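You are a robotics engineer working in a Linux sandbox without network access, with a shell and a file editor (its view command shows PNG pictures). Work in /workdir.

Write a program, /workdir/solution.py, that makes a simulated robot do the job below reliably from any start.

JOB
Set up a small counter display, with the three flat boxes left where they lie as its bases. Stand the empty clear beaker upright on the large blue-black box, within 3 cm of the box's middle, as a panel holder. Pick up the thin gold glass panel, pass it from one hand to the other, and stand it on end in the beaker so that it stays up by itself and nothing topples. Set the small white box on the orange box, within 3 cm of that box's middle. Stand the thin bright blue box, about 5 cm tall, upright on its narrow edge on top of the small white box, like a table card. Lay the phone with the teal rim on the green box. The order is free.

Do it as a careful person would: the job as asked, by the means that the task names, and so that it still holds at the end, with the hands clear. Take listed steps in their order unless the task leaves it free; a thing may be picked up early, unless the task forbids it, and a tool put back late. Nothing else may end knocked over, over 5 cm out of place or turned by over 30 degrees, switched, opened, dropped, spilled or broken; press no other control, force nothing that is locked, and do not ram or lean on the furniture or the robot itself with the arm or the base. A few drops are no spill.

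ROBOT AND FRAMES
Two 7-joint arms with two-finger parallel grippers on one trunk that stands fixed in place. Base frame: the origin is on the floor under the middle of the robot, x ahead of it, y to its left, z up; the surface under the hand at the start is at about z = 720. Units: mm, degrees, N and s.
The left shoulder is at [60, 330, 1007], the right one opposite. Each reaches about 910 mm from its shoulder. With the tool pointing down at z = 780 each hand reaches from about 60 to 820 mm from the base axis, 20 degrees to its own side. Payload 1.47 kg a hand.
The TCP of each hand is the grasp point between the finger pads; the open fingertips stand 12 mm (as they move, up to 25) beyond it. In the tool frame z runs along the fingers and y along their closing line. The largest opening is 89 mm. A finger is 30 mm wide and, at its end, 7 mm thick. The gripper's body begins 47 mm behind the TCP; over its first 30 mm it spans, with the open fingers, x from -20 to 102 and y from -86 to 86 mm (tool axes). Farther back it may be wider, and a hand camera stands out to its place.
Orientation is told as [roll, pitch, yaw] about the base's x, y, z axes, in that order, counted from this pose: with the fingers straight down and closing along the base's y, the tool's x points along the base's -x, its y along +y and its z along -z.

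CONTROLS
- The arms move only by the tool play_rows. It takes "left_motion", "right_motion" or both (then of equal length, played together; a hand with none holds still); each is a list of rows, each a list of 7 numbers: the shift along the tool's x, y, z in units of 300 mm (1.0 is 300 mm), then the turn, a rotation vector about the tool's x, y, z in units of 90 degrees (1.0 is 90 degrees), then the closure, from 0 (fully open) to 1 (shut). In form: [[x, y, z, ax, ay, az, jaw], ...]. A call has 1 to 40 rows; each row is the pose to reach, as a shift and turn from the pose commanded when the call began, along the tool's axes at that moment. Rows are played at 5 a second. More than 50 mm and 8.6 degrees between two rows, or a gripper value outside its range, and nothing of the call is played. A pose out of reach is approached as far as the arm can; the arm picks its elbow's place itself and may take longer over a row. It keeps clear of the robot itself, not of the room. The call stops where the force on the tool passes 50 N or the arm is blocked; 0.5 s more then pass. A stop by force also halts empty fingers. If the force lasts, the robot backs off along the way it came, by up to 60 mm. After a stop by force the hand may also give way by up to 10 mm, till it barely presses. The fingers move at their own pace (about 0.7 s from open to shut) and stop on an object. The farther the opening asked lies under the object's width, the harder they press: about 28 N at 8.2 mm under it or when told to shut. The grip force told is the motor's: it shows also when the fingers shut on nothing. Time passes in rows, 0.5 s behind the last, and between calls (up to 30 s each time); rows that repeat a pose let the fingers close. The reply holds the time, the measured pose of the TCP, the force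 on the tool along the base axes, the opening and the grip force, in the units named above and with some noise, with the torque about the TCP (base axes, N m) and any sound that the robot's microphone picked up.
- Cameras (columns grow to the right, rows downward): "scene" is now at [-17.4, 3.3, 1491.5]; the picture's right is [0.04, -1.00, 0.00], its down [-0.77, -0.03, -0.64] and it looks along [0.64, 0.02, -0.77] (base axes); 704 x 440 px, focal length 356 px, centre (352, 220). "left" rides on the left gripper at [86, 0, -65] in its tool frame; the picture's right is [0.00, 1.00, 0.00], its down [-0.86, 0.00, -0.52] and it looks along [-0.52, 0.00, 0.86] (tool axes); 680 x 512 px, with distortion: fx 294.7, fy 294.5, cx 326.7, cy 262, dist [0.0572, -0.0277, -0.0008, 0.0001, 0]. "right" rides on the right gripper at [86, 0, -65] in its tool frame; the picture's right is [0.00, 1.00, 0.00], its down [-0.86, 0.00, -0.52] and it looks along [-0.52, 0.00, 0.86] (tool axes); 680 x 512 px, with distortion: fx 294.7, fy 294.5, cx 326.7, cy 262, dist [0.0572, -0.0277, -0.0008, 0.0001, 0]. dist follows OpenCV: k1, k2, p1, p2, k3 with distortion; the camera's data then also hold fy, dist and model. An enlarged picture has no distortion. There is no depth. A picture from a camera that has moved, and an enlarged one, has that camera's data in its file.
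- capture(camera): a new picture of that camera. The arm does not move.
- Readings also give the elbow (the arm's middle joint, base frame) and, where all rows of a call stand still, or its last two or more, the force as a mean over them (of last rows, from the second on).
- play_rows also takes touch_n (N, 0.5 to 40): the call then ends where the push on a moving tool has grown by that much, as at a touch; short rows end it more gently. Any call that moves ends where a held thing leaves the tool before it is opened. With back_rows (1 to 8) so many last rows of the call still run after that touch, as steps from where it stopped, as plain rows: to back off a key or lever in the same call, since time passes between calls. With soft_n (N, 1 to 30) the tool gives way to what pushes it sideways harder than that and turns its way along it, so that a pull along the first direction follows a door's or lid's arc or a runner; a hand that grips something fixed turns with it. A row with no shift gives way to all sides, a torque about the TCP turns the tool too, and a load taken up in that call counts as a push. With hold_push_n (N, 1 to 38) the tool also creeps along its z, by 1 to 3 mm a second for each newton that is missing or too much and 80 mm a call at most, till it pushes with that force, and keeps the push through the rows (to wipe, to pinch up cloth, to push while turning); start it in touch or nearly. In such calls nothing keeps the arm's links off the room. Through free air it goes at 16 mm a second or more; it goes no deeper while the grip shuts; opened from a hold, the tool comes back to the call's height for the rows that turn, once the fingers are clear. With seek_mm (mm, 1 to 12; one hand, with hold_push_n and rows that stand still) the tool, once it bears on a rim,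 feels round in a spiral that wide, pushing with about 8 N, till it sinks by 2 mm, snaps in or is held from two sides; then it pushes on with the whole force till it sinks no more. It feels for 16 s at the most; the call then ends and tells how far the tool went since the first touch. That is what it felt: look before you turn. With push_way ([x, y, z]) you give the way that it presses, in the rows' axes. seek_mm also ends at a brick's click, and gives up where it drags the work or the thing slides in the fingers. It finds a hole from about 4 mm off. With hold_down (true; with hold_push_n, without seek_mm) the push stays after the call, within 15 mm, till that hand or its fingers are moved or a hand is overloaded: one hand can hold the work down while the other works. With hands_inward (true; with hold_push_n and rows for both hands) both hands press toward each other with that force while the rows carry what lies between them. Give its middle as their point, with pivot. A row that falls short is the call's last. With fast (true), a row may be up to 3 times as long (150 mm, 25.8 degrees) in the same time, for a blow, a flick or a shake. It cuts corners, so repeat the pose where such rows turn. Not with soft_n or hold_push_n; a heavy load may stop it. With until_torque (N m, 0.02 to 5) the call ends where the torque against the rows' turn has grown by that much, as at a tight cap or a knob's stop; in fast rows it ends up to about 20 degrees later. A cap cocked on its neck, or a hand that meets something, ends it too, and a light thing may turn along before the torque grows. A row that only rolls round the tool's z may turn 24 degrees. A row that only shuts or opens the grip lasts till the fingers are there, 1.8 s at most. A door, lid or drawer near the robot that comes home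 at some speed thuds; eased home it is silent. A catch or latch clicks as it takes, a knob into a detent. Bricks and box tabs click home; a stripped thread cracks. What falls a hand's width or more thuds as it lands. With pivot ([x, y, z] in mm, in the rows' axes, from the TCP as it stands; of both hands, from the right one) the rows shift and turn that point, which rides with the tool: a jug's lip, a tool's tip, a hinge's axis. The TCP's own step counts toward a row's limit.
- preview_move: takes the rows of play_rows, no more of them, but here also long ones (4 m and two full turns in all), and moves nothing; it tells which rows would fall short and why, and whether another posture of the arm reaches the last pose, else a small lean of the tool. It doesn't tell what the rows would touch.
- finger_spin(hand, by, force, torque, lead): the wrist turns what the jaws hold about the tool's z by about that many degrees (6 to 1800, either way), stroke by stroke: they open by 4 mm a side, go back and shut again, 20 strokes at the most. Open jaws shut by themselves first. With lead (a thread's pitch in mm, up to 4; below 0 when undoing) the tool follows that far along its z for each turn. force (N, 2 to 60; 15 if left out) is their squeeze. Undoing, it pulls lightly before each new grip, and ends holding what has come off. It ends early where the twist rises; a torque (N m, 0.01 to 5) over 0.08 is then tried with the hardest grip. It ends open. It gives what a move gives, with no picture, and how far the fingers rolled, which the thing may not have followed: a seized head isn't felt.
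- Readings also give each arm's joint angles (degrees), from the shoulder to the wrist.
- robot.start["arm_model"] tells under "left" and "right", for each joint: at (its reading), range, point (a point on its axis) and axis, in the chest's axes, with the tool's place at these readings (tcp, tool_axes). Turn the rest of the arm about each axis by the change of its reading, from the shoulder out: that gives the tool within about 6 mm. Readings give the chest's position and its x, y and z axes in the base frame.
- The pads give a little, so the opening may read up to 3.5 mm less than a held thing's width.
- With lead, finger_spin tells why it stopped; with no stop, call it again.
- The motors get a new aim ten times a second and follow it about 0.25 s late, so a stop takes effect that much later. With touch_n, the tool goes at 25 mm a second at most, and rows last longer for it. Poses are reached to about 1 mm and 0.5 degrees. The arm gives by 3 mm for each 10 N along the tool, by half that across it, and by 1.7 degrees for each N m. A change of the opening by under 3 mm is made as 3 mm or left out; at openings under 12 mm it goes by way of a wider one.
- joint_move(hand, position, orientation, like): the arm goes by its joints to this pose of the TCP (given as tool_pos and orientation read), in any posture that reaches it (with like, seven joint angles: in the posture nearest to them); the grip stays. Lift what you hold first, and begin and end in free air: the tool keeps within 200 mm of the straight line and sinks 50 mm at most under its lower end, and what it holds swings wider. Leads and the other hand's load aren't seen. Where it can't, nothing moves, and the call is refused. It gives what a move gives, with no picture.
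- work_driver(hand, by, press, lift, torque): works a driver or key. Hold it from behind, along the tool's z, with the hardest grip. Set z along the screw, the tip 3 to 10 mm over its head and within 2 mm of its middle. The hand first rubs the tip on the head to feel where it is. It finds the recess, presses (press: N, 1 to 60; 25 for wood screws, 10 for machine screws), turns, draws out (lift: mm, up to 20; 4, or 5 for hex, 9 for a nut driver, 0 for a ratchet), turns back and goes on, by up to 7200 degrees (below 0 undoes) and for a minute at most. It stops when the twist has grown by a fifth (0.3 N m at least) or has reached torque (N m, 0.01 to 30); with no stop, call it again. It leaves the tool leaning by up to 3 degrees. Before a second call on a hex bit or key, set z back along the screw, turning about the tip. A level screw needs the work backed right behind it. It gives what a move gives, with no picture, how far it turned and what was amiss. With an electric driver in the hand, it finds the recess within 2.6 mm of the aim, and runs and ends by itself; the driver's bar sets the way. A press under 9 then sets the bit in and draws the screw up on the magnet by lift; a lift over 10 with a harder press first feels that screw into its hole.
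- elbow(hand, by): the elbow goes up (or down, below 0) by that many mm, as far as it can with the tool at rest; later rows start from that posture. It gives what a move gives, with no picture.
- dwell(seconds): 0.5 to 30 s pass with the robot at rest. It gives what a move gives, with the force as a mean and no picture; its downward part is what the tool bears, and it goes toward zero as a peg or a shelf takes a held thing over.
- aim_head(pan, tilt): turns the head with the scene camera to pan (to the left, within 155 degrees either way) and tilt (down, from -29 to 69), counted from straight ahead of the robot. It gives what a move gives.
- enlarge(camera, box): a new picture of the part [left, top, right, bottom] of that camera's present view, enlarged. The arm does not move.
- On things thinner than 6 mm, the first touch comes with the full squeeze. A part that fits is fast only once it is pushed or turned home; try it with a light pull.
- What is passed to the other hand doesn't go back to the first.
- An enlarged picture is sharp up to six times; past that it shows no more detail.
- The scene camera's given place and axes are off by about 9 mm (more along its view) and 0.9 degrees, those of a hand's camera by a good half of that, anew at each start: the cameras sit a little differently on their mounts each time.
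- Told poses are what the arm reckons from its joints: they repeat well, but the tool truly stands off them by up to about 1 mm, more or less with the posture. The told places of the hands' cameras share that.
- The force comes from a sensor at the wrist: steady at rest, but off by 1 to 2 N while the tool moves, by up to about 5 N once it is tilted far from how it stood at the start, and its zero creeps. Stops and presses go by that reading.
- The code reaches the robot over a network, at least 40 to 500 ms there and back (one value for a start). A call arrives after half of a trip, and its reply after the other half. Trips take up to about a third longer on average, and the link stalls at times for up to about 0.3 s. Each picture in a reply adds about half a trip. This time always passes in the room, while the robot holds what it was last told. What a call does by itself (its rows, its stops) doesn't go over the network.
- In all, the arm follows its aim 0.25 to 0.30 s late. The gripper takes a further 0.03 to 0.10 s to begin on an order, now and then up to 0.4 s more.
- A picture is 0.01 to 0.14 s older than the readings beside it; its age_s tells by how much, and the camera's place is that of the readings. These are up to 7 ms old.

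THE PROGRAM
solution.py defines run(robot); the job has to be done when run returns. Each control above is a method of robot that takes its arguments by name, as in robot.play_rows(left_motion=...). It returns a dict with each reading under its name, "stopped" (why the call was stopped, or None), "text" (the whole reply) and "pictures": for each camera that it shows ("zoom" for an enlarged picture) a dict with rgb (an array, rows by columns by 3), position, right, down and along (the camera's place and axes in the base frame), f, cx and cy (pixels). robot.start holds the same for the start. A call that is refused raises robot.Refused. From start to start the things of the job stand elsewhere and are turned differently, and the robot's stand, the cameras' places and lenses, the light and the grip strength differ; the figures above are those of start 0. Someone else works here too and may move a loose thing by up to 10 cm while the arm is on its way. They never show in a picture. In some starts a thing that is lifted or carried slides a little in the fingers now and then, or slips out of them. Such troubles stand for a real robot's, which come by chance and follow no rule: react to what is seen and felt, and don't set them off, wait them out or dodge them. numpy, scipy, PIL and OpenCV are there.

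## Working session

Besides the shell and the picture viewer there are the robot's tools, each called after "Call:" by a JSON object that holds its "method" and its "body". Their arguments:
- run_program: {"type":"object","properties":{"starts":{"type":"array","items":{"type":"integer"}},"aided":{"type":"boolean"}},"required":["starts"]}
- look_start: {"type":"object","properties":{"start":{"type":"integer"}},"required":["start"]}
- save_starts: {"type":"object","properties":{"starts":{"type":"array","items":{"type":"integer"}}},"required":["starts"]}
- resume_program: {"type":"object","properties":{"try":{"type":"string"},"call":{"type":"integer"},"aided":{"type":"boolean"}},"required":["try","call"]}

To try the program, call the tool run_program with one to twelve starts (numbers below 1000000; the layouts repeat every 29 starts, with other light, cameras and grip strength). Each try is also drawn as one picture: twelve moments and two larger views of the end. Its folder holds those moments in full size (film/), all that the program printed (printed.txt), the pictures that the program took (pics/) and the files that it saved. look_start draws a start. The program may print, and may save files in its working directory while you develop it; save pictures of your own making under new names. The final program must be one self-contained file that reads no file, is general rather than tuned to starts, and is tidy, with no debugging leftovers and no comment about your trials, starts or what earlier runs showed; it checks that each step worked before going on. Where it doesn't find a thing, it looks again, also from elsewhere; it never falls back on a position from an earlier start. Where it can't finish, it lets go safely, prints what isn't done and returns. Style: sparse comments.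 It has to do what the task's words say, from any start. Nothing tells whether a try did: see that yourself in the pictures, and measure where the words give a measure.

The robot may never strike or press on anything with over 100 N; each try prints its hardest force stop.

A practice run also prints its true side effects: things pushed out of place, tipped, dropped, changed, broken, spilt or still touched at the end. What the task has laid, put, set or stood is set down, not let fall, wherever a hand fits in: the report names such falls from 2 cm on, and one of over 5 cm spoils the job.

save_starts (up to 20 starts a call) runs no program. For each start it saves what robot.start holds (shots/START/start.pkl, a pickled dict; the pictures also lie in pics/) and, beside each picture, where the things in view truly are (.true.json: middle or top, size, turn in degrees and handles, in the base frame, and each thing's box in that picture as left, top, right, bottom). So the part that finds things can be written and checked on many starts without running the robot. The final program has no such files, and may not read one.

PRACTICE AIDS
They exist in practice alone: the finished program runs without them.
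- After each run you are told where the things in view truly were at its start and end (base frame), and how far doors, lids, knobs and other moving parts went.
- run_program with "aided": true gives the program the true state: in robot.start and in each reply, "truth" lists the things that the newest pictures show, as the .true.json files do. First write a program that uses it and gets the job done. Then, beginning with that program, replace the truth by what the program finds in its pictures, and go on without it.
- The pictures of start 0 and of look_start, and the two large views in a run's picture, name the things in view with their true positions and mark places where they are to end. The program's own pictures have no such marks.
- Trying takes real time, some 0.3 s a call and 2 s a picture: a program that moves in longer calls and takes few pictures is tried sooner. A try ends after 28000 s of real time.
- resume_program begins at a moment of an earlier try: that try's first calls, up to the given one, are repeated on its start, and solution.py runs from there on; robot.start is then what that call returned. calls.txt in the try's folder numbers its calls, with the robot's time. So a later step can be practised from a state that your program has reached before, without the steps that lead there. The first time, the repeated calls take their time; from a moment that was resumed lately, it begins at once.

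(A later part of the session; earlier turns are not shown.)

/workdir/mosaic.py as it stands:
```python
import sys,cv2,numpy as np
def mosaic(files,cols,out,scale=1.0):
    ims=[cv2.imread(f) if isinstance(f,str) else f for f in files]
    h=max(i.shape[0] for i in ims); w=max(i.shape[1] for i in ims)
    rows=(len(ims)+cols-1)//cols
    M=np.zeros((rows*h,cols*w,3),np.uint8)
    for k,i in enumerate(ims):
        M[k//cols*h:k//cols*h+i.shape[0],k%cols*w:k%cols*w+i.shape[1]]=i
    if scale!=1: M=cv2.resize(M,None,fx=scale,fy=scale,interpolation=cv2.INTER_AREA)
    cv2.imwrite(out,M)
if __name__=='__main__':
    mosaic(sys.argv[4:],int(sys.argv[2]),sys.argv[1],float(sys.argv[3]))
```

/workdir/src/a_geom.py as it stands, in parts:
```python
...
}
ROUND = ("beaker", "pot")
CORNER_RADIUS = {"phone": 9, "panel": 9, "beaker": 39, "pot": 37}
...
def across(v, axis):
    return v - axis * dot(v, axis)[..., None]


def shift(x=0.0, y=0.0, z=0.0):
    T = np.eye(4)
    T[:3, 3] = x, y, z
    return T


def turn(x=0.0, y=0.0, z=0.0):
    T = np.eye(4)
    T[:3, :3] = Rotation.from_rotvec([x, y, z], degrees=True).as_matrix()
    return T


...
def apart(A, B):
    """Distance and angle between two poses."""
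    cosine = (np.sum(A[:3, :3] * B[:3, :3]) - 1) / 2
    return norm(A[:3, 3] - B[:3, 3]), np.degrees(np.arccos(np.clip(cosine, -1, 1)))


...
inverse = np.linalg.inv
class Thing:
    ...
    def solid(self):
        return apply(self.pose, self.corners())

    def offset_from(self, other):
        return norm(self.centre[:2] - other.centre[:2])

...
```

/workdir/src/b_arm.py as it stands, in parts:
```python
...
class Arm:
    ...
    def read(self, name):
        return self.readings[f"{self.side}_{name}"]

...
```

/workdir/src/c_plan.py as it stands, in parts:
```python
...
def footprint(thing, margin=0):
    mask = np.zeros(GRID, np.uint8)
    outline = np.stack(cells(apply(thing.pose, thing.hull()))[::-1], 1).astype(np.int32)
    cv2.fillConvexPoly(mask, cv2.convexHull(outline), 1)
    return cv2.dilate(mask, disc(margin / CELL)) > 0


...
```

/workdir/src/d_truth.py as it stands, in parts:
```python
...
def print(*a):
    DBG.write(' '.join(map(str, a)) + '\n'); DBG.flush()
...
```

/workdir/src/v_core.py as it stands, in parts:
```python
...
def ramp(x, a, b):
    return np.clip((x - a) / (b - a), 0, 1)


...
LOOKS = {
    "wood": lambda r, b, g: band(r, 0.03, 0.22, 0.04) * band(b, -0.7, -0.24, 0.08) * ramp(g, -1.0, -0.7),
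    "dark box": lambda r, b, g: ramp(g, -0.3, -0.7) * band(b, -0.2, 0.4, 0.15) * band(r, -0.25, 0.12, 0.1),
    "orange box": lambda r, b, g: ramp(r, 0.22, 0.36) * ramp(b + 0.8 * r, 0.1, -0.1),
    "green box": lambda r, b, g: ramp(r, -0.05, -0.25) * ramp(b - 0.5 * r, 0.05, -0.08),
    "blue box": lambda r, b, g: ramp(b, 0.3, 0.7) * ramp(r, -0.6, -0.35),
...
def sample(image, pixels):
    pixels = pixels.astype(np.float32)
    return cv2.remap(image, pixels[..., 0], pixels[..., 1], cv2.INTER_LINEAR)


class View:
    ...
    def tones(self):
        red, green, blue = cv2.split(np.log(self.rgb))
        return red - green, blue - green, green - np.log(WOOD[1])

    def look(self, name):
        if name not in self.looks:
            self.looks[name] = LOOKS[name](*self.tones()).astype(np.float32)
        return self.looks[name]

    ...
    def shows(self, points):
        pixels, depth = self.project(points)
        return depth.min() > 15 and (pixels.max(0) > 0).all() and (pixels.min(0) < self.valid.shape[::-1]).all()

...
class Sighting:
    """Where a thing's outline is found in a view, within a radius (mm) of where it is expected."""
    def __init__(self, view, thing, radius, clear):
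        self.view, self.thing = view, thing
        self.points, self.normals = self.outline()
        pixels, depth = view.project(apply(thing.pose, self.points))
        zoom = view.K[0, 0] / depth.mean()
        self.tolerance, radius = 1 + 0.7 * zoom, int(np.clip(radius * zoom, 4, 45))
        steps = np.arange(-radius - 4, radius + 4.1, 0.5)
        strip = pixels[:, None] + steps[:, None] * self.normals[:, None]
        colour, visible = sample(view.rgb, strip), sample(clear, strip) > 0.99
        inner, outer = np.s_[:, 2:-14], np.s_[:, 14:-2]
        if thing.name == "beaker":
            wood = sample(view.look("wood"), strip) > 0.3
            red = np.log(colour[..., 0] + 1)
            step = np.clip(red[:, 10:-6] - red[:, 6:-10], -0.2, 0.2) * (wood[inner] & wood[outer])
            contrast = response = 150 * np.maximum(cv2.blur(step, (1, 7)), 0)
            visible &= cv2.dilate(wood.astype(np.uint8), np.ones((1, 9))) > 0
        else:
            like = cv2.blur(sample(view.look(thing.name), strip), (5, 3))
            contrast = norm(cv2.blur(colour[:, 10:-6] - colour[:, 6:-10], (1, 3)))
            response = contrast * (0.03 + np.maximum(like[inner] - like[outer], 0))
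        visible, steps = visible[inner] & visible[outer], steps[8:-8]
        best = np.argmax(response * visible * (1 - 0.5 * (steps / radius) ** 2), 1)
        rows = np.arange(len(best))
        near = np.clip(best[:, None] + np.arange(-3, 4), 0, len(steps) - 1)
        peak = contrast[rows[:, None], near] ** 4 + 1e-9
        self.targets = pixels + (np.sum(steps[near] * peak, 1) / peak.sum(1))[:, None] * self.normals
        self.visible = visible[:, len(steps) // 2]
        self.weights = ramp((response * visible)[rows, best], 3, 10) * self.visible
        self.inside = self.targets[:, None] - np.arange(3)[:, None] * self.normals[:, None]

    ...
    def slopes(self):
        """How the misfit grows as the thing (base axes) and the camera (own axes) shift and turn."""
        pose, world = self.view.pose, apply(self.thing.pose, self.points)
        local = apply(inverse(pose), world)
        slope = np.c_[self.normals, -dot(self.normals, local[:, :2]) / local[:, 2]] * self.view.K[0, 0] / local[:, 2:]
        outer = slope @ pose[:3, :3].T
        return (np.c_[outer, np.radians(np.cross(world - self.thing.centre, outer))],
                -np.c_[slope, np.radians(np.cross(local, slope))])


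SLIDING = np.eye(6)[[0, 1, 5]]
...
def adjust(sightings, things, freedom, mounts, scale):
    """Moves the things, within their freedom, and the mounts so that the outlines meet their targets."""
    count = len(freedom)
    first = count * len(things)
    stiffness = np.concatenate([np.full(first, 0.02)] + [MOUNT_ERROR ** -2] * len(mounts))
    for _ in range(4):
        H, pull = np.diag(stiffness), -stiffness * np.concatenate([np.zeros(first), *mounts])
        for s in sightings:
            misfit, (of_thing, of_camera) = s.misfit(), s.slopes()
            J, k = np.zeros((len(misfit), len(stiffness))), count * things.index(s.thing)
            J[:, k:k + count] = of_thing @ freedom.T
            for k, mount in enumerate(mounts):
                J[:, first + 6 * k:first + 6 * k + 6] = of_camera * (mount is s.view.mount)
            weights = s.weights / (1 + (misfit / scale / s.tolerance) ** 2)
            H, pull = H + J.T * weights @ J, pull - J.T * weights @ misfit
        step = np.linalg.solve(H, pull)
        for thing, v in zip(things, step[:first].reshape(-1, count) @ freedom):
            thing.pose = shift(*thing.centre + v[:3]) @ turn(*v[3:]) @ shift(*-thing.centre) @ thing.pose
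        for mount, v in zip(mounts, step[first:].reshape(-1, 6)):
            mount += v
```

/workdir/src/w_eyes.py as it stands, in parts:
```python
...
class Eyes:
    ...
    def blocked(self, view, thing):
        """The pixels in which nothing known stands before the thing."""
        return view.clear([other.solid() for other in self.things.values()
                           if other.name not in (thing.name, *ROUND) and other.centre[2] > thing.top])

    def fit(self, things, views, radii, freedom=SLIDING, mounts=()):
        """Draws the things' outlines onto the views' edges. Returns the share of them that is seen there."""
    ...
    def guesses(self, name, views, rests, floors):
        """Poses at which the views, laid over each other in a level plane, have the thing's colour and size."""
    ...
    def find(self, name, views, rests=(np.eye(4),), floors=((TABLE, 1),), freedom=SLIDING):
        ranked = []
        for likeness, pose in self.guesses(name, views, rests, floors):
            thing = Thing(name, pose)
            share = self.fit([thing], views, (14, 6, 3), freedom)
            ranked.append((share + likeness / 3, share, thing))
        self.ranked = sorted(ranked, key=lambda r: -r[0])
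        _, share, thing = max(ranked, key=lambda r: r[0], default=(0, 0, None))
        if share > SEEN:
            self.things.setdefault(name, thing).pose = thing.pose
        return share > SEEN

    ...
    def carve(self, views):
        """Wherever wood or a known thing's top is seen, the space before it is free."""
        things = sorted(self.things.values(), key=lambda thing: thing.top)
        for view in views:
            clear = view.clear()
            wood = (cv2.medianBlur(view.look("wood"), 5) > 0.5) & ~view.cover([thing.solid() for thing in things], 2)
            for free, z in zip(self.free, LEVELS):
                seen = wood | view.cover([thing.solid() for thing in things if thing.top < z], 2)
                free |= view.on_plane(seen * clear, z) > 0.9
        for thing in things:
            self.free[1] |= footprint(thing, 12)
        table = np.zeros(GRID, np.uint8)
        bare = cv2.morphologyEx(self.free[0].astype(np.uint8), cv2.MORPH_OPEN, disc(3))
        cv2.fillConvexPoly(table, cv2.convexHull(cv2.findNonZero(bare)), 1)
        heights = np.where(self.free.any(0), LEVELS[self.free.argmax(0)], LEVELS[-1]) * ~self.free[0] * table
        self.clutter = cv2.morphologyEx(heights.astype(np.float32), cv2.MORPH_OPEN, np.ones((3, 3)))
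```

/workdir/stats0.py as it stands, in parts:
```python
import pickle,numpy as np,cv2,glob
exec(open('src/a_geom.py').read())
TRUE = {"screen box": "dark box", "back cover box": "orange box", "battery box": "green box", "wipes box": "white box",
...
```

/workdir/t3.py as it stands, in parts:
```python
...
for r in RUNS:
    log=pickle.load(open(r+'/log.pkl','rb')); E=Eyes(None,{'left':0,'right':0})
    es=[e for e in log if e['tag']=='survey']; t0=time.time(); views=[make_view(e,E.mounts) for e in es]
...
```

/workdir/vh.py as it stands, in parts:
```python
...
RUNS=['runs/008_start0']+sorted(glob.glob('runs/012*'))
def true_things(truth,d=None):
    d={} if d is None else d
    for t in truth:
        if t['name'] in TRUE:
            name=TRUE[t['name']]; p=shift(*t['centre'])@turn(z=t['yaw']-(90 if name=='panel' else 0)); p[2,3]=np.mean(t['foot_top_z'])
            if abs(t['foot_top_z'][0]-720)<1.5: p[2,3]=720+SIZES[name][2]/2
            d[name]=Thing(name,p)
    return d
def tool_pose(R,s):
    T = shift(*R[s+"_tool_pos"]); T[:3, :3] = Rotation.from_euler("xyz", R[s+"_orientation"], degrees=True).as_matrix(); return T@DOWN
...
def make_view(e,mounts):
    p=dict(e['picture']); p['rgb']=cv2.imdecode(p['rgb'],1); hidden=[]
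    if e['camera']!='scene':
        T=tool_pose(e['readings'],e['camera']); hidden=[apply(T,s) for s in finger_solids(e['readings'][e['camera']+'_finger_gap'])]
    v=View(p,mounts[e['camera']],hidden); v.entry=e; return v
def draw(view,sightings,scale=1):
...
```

View /workdir/v/m.png

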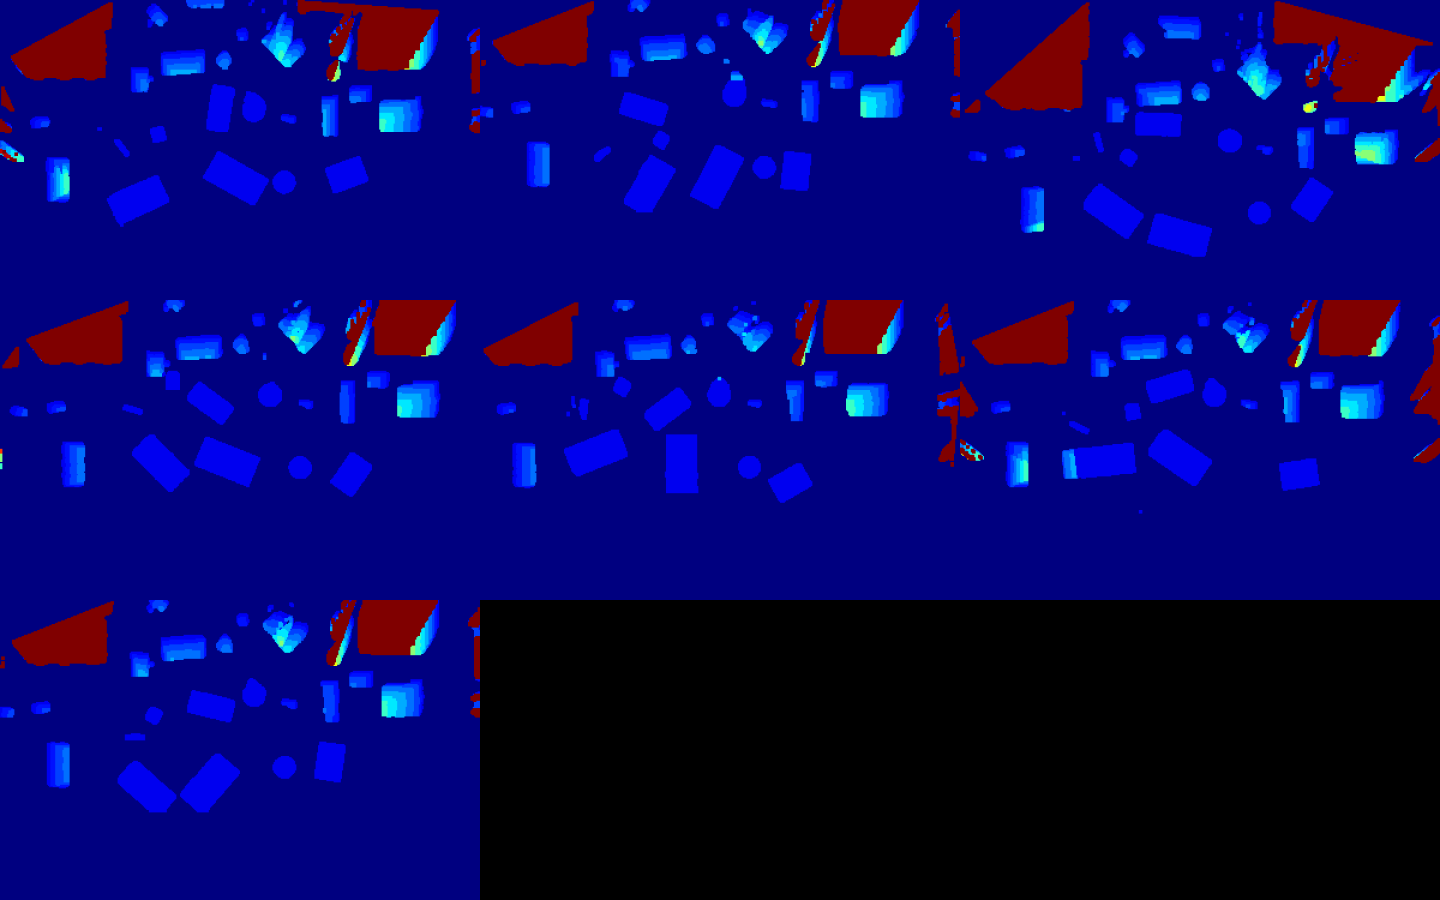

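```bash
cd /workdir; python - <<'E'
s=open('src/v_core.py').read()
s=s.replace('''            self.looks[name] = LOOKS[name](*self.tones()).astype(np.float32)
''','''            printed = self.look("white box") / 2 if name in BASES else 0
            self.looks[name] = np.maximum(LOOKS[name](*self.tones()), printed).astype(np.float32)
''')
s=s.replace('''            wood = sample(view.look("wood"), strip) > 0.3
            red = np.log(colour[..., 0] + 1)
            step = np.clip(red[:, 10:-6] - red[:, 6:-10], -0.2, 0.2) * (wood[inner] & wood[outer])
            contrast = response = 150 * np.maximum(cv2.blur(step, (1, 7)), 0)
            visible &= cv2.dilate(wood.astype(np.uint8), np.ones((1, 9))) > 0
''','''            red = colour[..., 0]
            step = (red[:, 10:-6] - red[:, 6:-10]) * np.clip((red[outer] - 95) / 30, -1, 1)
            contrast = response = 1.5 * np.maximum(cv2.blur(step * ramp(abs(step), 50, 30), (1, 7)), 0)
            visible &= cv2.blur((abs(np.diff(red, 1, 1, red[:, :1])) > 14).astype(np.float32), (5, 3)) < 0.3
''')
s=s.replace('''            J[:, k:k + count] = of_thing @ freedom.T
''','''            J[:, k:k + count] = of_thing @ freedom.T
''')
s=s.replace('''        return (np.c_[outer, np.radians(np.cross(world - self.thing.centre, outer))],
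                -np.c_[slope, np.radians(np.cross(local, slope))])''','''        twist = np.cross(world - self.thing.centre, outer)
        if self.thing.name in ROUND:
            twist = across(twist, self.thing.pose[:3, 2])
        return np.c_[outer, np.radians(twist)], -np.c_[slope, np.radians(np.cross(local, slope))]''')
open('src/v_core.py','w').write(s)
s=open('src/a_geom.py').read()
s=s.replace('ROUND = ("beaker", "pot")','BASES = ("dark box", "orange box", "green box")\nROUND = ("beaker", "pot")')
open('src/a_geom.py','w').write(s)
s=open('src/w_eyes.py').read()
s=s.replace('''        for likeness, pose in self.guesses(name, views, rests, floors):
''','''        guesses = self.guesses(name, views, rests, floors)
        if name == "white box":
            guesses += [(likeness, pose @ turn(z=90)) for likeness, pose in guesses[:3]]
        for likeness, pose in guesses:
''')
s=s.replace("self.free[1] |= footprint(thing, 12)","self.free[0] |= footprint(thing, 8)")
open('src/w_eyes.py','w').write(s)
E
python t3.py | grep -E "beaker  |seed|^runs" | cut -c1-200
cat > t4.py <<'E'
exec(open('vh.py').read())
from mosaic import mosaic
cv2.setNumThreads(1)
cal=pickle.load(open('cal.pkl','rb')); ims=[]
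rng=np.random.default_rng(0)
want=sys.argv[1]; name=sys.argv[2]
for r in RUNS:
    log=pickle.load(open(r+'/log.pkl','rb')); E=Eyes(None,{'left':0,'right':0}); E.mounts=cal[r]; T0={}
    for e in log:
        true_things(e['truth'],T0)
        if e['tag']!=want or e['camera']=='scene' and len(sys.argv)<4 or (len(sys.argv)>3 and e['camera']!='scene'): continue
        v=make_view(e,E.mounts); E.things={n:Thing(n,t.pose.copy()) for n,t in T0.items()}
        fr=SLIDING; held=False
        for s,(ln,ih) in e['loads'].items():
            tool=tool_pose(e['readings'],s); E.things[ln].pose=tool@ih
            if ln==name: fr=np.array([[*tool[:3,0],0,0,0],[*tool[:3,2],0,0,0],[0,0,0,*tool[:3,1]]]); held=True
        t=E.things[name]; ref=t.pose.copy(); out=[]
        for k in range(3):
            d=rng.uniform(-1,1,3)*[7,7,6]*(k>0); w=d@fr
            t.pose=shift(*ref[:3,3]+w[:3])@turn(*w[3:])@shift(*-ref[:3,3])@ref
            sh=E.fit([t],[v],(14,6,3),fr); D=inverse(ref)@t.pose
            out.append(f"{sh:.2f} {(D[:3,3] if held else t.centre-ref[:3,3]).round(1).tolist()} {apart(ref,t.pose)[1]:.1f}")
        if v.shows(t.solid()): ims.append(draw(v,[Sighting(v,t,3,E.blocked(v,t))]))
        if not held:
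            E.find(name,[v]); out.append(str([(round(float(s),2),round(float(x.offset_from(T0[name])))) for a,s,x in E.ranked[:4]]))
        print(r[-7:],e['camera'][0],*out,sep=' | ')
mosaic(ims[:6],3,'v/m.png',.75)
E
for n in beaker phone "white box" "blue box" panel; do echo "== hover $n"; python t4.py "hover $n" "$n"; done
```

```text
runs/008_start0
  seed orange box ([3.0, -2.0, 0.0], 1.0)  seed green box ([2.0, 8.0, 0.0], 4.0)  seed dark box ([5.0, -2.0, 0.0], 5.0)  seed blue box ([4.0, 0.0, 0.0], 4.0) 1.7s
  beaker     True  3.8s [(0.77, 0.7, 1), (0.39, 0.31, 954), (0.39, 0.33, 743), (0.37, 0.32, 777), (0.36, 0.25, 546)]
runs/012_start17
  seed orange box ([5.0, 4.0, 0.0], 0.0)  seed green box ([4.0, -4.0, 0.0], 0.0)  seed dark box ([3.0, 5.0, 0.0], 2.0)  seed blue box ([2.0, 8.0, 0.0], 5.0) 2.0s
  beaker     True  4.1s [(0.72, 0.66, 1), (0.5, 0.44, 373), (0.38, 0.29, 962), (0.33, 0.26, 568), (0.29, 0.23, 729)]
runs/012_start3
  seed orange box ([5.0, -4.0, 0.0], 1.0)  seed green box ([8.0, 2.0, 0.0], 4.0)  seed dark box ([9.0, 1.0, 0.0], 3.0)  seed blue box ([-3.0, -2.0, 0.0], 4.0) 1.4s
  beaker     True  3.2s [(0.77, 0.69, 3), (0.41, 0.28, 582), (0.4, 0.32, 952), (0.4, 0.32, 880), (0.28, 0.21, 792)]
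runs/012_start38
  seed orange box ([2.0, -2.0, 0.0], 3.0)  seed green box ([-2.0, -4.0, 0.0], 5.0)  seed dark box ([0.0, 3.0, 0.0], 2.0)  seed blue box ([0.0, -6.0, 0.0], 7.0) 1.9s
  beaker     True  3.9s [(0.72, 0.64, 2), (0.45, 0.37, 845), (0.43, 0.36, 655), (0.34, 0.27, 231), (0.32, 0.26, 263)]
runs/012_start6
  seed orange box ([-3.0, -3.0, 0.0], 2.0)  seed green box ([-4.0, 0.0, 0.0], 6.0)  seed dark box ([0.0, -1.0, 0.0], 5.0)  seed blue box ([-3.0, -4.0, 0.0], 14.0) 1.5s
  beaker     True  3.6s [(0.85, 0.77, 1), (0.39, 0.28, 567), (0.38, 0.33, 414), (0.35, 0.3, 670), (0.31, 0.25, 474)]
runs/012_start7
  seed orange box ([-1.0, -1.0, 0.0], 6.0)  seed green box ([1.0, 5.0, 0.0], 3.0)  seed dark box ([-1.0, 4.0, 0.0], 2.0)  seed blue box ([6.0, 11.0, 0.0], 3.0) 1.8s
  beaker     True  3.8s [(0.74, 0.66, 2), (0.4, 0.29, 575), (0.35, 0.28, 648), (0.33, 0.25, 253), (0.3, 0.21, 946)]
runs/012_start8
  seed orange box ([-4.0, 4.0, 0.0], 6.0)  seed green box ([3.0, 2.0, 0.0], 3.0)  seed dark box ([-1.0, 7.0, 0.0], 1.0)  seed blue box ([4.0, 18.0, 0.0], 1.0) 1.3s
  beaker     True  3.2s [(0.74, 0.67, 1), (0.42, 0.34, 951), (0.34, 0.25, 779), (0.33, 0.25, 570), (0.33, 0.24, 643)]
== hover beaker
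_start0 | l | 0.70 [-1.4, -0.3, 0.0] 0.0 | 0.54 [-1.2, -0.2, 0.0] 5.0 | 0.68 [-1.3, -0.4, 0.0] 0.5 | [(0.69, 1), (0.39, 198), (0.39, 107), (0.35, 404)]
start17 | r | 0.62 [-1.8, 1.2, 0.0] 0.0 | 0.47 [0.3, 0.5, 0.0] 2.8 | 0.57 [-1.7, 1.4, 0.0] 0.5 | [(0.54, 2), (0.45, 415), (0.3, 177), (0.25, 63)]
_start3 | l | 0.54 [-0.4, 1.6, 0.0] 0.0 | 0.66 [-0.7, 1.5, 0.0] 1.8 | 0.34 [0.2, 1.6, 0.0] 6.0 | [(0.46, 2), (0.38, 285), (0.36, 418), (0.32, 170)]
start38 | r | 0.29 [-1.1, -0.8, 0.0] 0.0 | 0.24 [-0.8, -1.0, 0.0] 4.4 | 0.54 [0.6, 3.0, 0.0] 2.3 | [(0.52, 3), (0.3, 196), (0.24, 423), (0.19, 113)]
_start6 | l | 0.50 [-0.5, 2.5, 0.0] 0.0 | 0.52 [-0.5, 2.6, 0.0] 2.1 | 0.50 [-0.7, 2.5, 0.0] 1.3 | [(0.38, 393), (0.37, 165), (0.31, 19), (0.29, 201)]
_start7 | r | 0.71 [-2.1, 0.9, 0.0] 0.0 | 0.49 [-0.8, 3.7, 0.0] 3.4 | 0.57 [-0.3, 4.2, 0.0] 5.3 | [(0.59, 5), (0.45, 161), (0.3, 281), (0.29, 198)]
_start8 | r | 0.41 [0.5, 3.0, 0.0] 0.0 | 0.48 [-0.5, 0.8, 0.0] 5.4 | 0.43 [-0.2, 0.3, 0.0] 4.9 | [(0.51, 4), (0.49, 263), (0.22, 422), (0.17, 91)]
== hover phone
_start0 | r | 0.54 [0.8, 1.1, 0.0] 0.0 | 0.51 [0.8, 1.2, 0.0] 0.1 | 0.61 [0.8, 1.0, 0.0] 0.1 | [(0.57, 1), (0.0, 128), (0.0, 92), (0.0, 108)]
start17 | l | 0.77 [0.7, 0.6, 0.0] 0.3 | 0.76 [0.7, 0.6, 0.0] 0.4 | 0.74 [0.8, 0.6, 0.0] 0.4 | [(0.77, 1), (0.37, 53), (0.36, 54), (0.0, 154)]
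_start3 | l | 0.62 [-0.4, 1.2, 0.0] 0.8 | 0.62 [-0.4, 1.3, 0.0] 0.8 | 0.61 [-0.4, 1.2, 0.0] 0.8 | [(0.62, 1), (0.37, 55), (0.37, 56), (0.0, 156)]
_start3 | l | 0.91 [1.3, 0.6, 0.0] 0.3 | 0.93 [1.3, 0.6, 0.0] 0.3 | 0.91 [1.3, 0.6, 0.0] 0.3 | [(0.91, 1), (0.08, 96), (0.0, 158), (0.0, 164)]
start38 | r | 0.65 [-1.2, -1.3, 0.0] 0.6 | 0.72 [-1.3, -1.3, 0.0] 0.7 | 0.72 [-1.3, -1.3, 0.0] 0.7 | [(0.65, 2), (0.05, 220), (0.0, 140), (0.0, 137)]
_start6 | l | 0.66 [0.5, 0.0, 0.0] 0.1 | 0.68 [0.5, 0.1, 0.0] 0.0 | 0.63 [0.4, 0.0, 0.0] 0.1 | [(0.65, 0), (0.0, 148), (0.0, 134), (0.0, 131)]
_start7 | l | 0.23 [-0.2, 1.0, 0.0] 0.4 | 0.53 [0.5, 1.2, 0.0] 0.3 | 0.46 [0.3, 1.2, 0.0] 0.2 | [(0.48, 56), (0.22, 1), (0.0, 223), (0.0, 139)]
_start8 | l | 0.83 [-0.4, -0.7, 0.0] 0.9 | 0.84 [-0.4, -0.7, 0.0] 1.0 | 0.84 [-0.4, -0.7, 0.0] 1.0 | [(0.84, 1), (0.08, 435), (0.07, 641), (0.0, 959)]
_start8 | r | 0.74 [-0.1, 0.1, 0.0] 0.1 | 0.74 [-0.1, 0.1, 0.0] 0.1 | 0.73 [-0.1, 0.1, 0.0] 0.1 | [(0.76, 0), (0.2, 660), (0.17, 654), (0.0, 417)]
== hover white box
_start0 | l | 0.44 [0.2, 0.6, 0.0] 0.7 | 0.44 [0.3, 0.7, 0.0] 0.8 | 0.44 [0.1, 0.6, 0.0] 0.8 | [(0.61, 382), (0.5, 379), (0.42, 328), (0.42, 331)]
_start3 | l | 0.99 [-0.1, 0.2, 0.0] 0.4 | 1.00 [-0.1, 0.2, 0.0] 0.5 | 0.99 [-0.1, 0.2, 0.0] 0.5 | [(0.99, 0), (0.43, 221), (0.53, 374), (0.47, 325)]
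start38 | l | 0.92 [-0.2, 0.1, 0.0] 0.6 | 0.92 [-0.2, 0.1, 0.0] 0.6 | 0.92 [-0.2, 0.1, 0.0] 0.6 | [(0.92, 0), (0.76, 73), (0.59, 2), (0.51, 70)]
_start6 | l | 1.00 [-0.5, 0.3, 0.0] 0.4 | 1.00 [-0.5, 0.3, 0.0] 0.3 | 1.00 [-0.5, 0.3, 0.0] 0.3 | [(1.0, 1), (0.51, 96), (0.45, 97), (0.46, 115)]
_start8 | l | 0.62 [-0.7, -0.2, 0.0] 0.1 | 0.61 [-0.6, -0.1, 0.0] 0.1 | 0.61 [-0.6, -0.1, 0.0] 0.0 | [(0.53, 16), (0.6, 590), (0.55, 503), (0.48, 360)]
== hover blue box
_start0 | l | 0.82 [0.4, 0.9, 0.0] 0.4 | 0.83 [0.4, 0.9, 0.0] 0.4 | 0.82 [0.4, 0.9, 0.0] 0.4 | [(0.83, 1), (0.0, 102), (0.0, 93), (0.0, 310)]
_start3 | l | 0.77 [0.1, 0.5, 0.0] 0.0 | 0.77 [0.1, 0.5, 0.0] 0.1 | 0.77 [0.1, 0.5, 0.0] 0.0 | [(0.77, 0), (0.0, 81), (0.0, 83), (0.0, 304)]
start38 | l | 1.00 [0.3, 0.5, 0.0] 0.4 | 1.00 [0.3, 0.5, 0.0] 0.4 | 1.00 [0.3, 0.5, 0.0] 0.4 | [(1.0, 1), (0.0, 81), (0.0, 83), (0.0, 267)]
_start6 | l | 1.00 [0.0, -0.1, 0.0] 0.6 | 1.00 [0.0, -0.1, 0.0] 0.6 | 1.00 [0.0, -0.1, 0.0] 0.6 | [(1.0, 0), (0.0, 84), (0.0, 83), (0.0, 363)]
_start8 | l | 1.00 [-0.7, -0.0, 0.0] 0.1 | 1.00 [-0.7, -0.0, 0.0] 0.1 | 1.00 [-0.7, -0.1, 0.0] 0.1 | [(1.0, 1), (0.0, 98), (0.0, 103), (0.0, 712)]
== hover panel
_start0 | r | 1.00 [1.2, 3.4, 0.0] 0.1 | 1.00 [1.2, 3.4, 0.0] 0.1 | 1.00 [1.2, 3.4, 0.0] 0.1 | [(0.68, 209), (0.64, 81), (0.63, 209), (0.59, 37)]
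_start3 | r | 1.00 [-2.4, 0.1, 0.0] 0.1 | 1.00 [-2.4, 0.1, 0.0] 0.1 | 1.00 [-2.4, 0.1, 0.0] 0.1 | [(0.5, 49), (0.5, 142), (0.49, 141), (0.46, 87)]
start38 | r | 1.00 [-1.2, -1.2, 0.0] 0.1 | 1.00 [-1.1, -1.2, 0.0] 0.1 | 1.00 [-1.1, -1.2, 0.0] 0.1 | [(0.56, 286), (0.58, 49), (0.51, 99), (0.49, 252)]
_start6 | r | 0.97 [1.3, 2.8, 0.0] 0.1 | 0.97 [1.3, 2.8, 0.0] 0.1 | 0.97 [1.3, 2.8, 0.0] 0.1 | [(0.73, 795), (0.54, 158), (0.49, 221), (0.48, 398)]
_start8 | r | 1.00 [1.3, 0.4, 0.0] 0.1 | 1.00 [1.3, 0.4, 0.0] 0.1 | 1.00 [1.3, 0.4, 0.0] 0.1 | [(0.48, 100), (0.52, 50), (0.5, 151), (0.49, 278)]
```

```bash
cd /workdir; python t4.py "hover white box" "white box" >/dev/null; cp v/m.png v/a.png; python t4.py "hover phone" phone >/dev/null; cp v/m.png v/b.png; python - <<'E'
import cv2,numpy as np
cv2.imwrite('v/m.png',np.vstack([cv2.imread('v/a.png'),cv2.imread('v/b.png')]))
E
```

```text
(no output)
```

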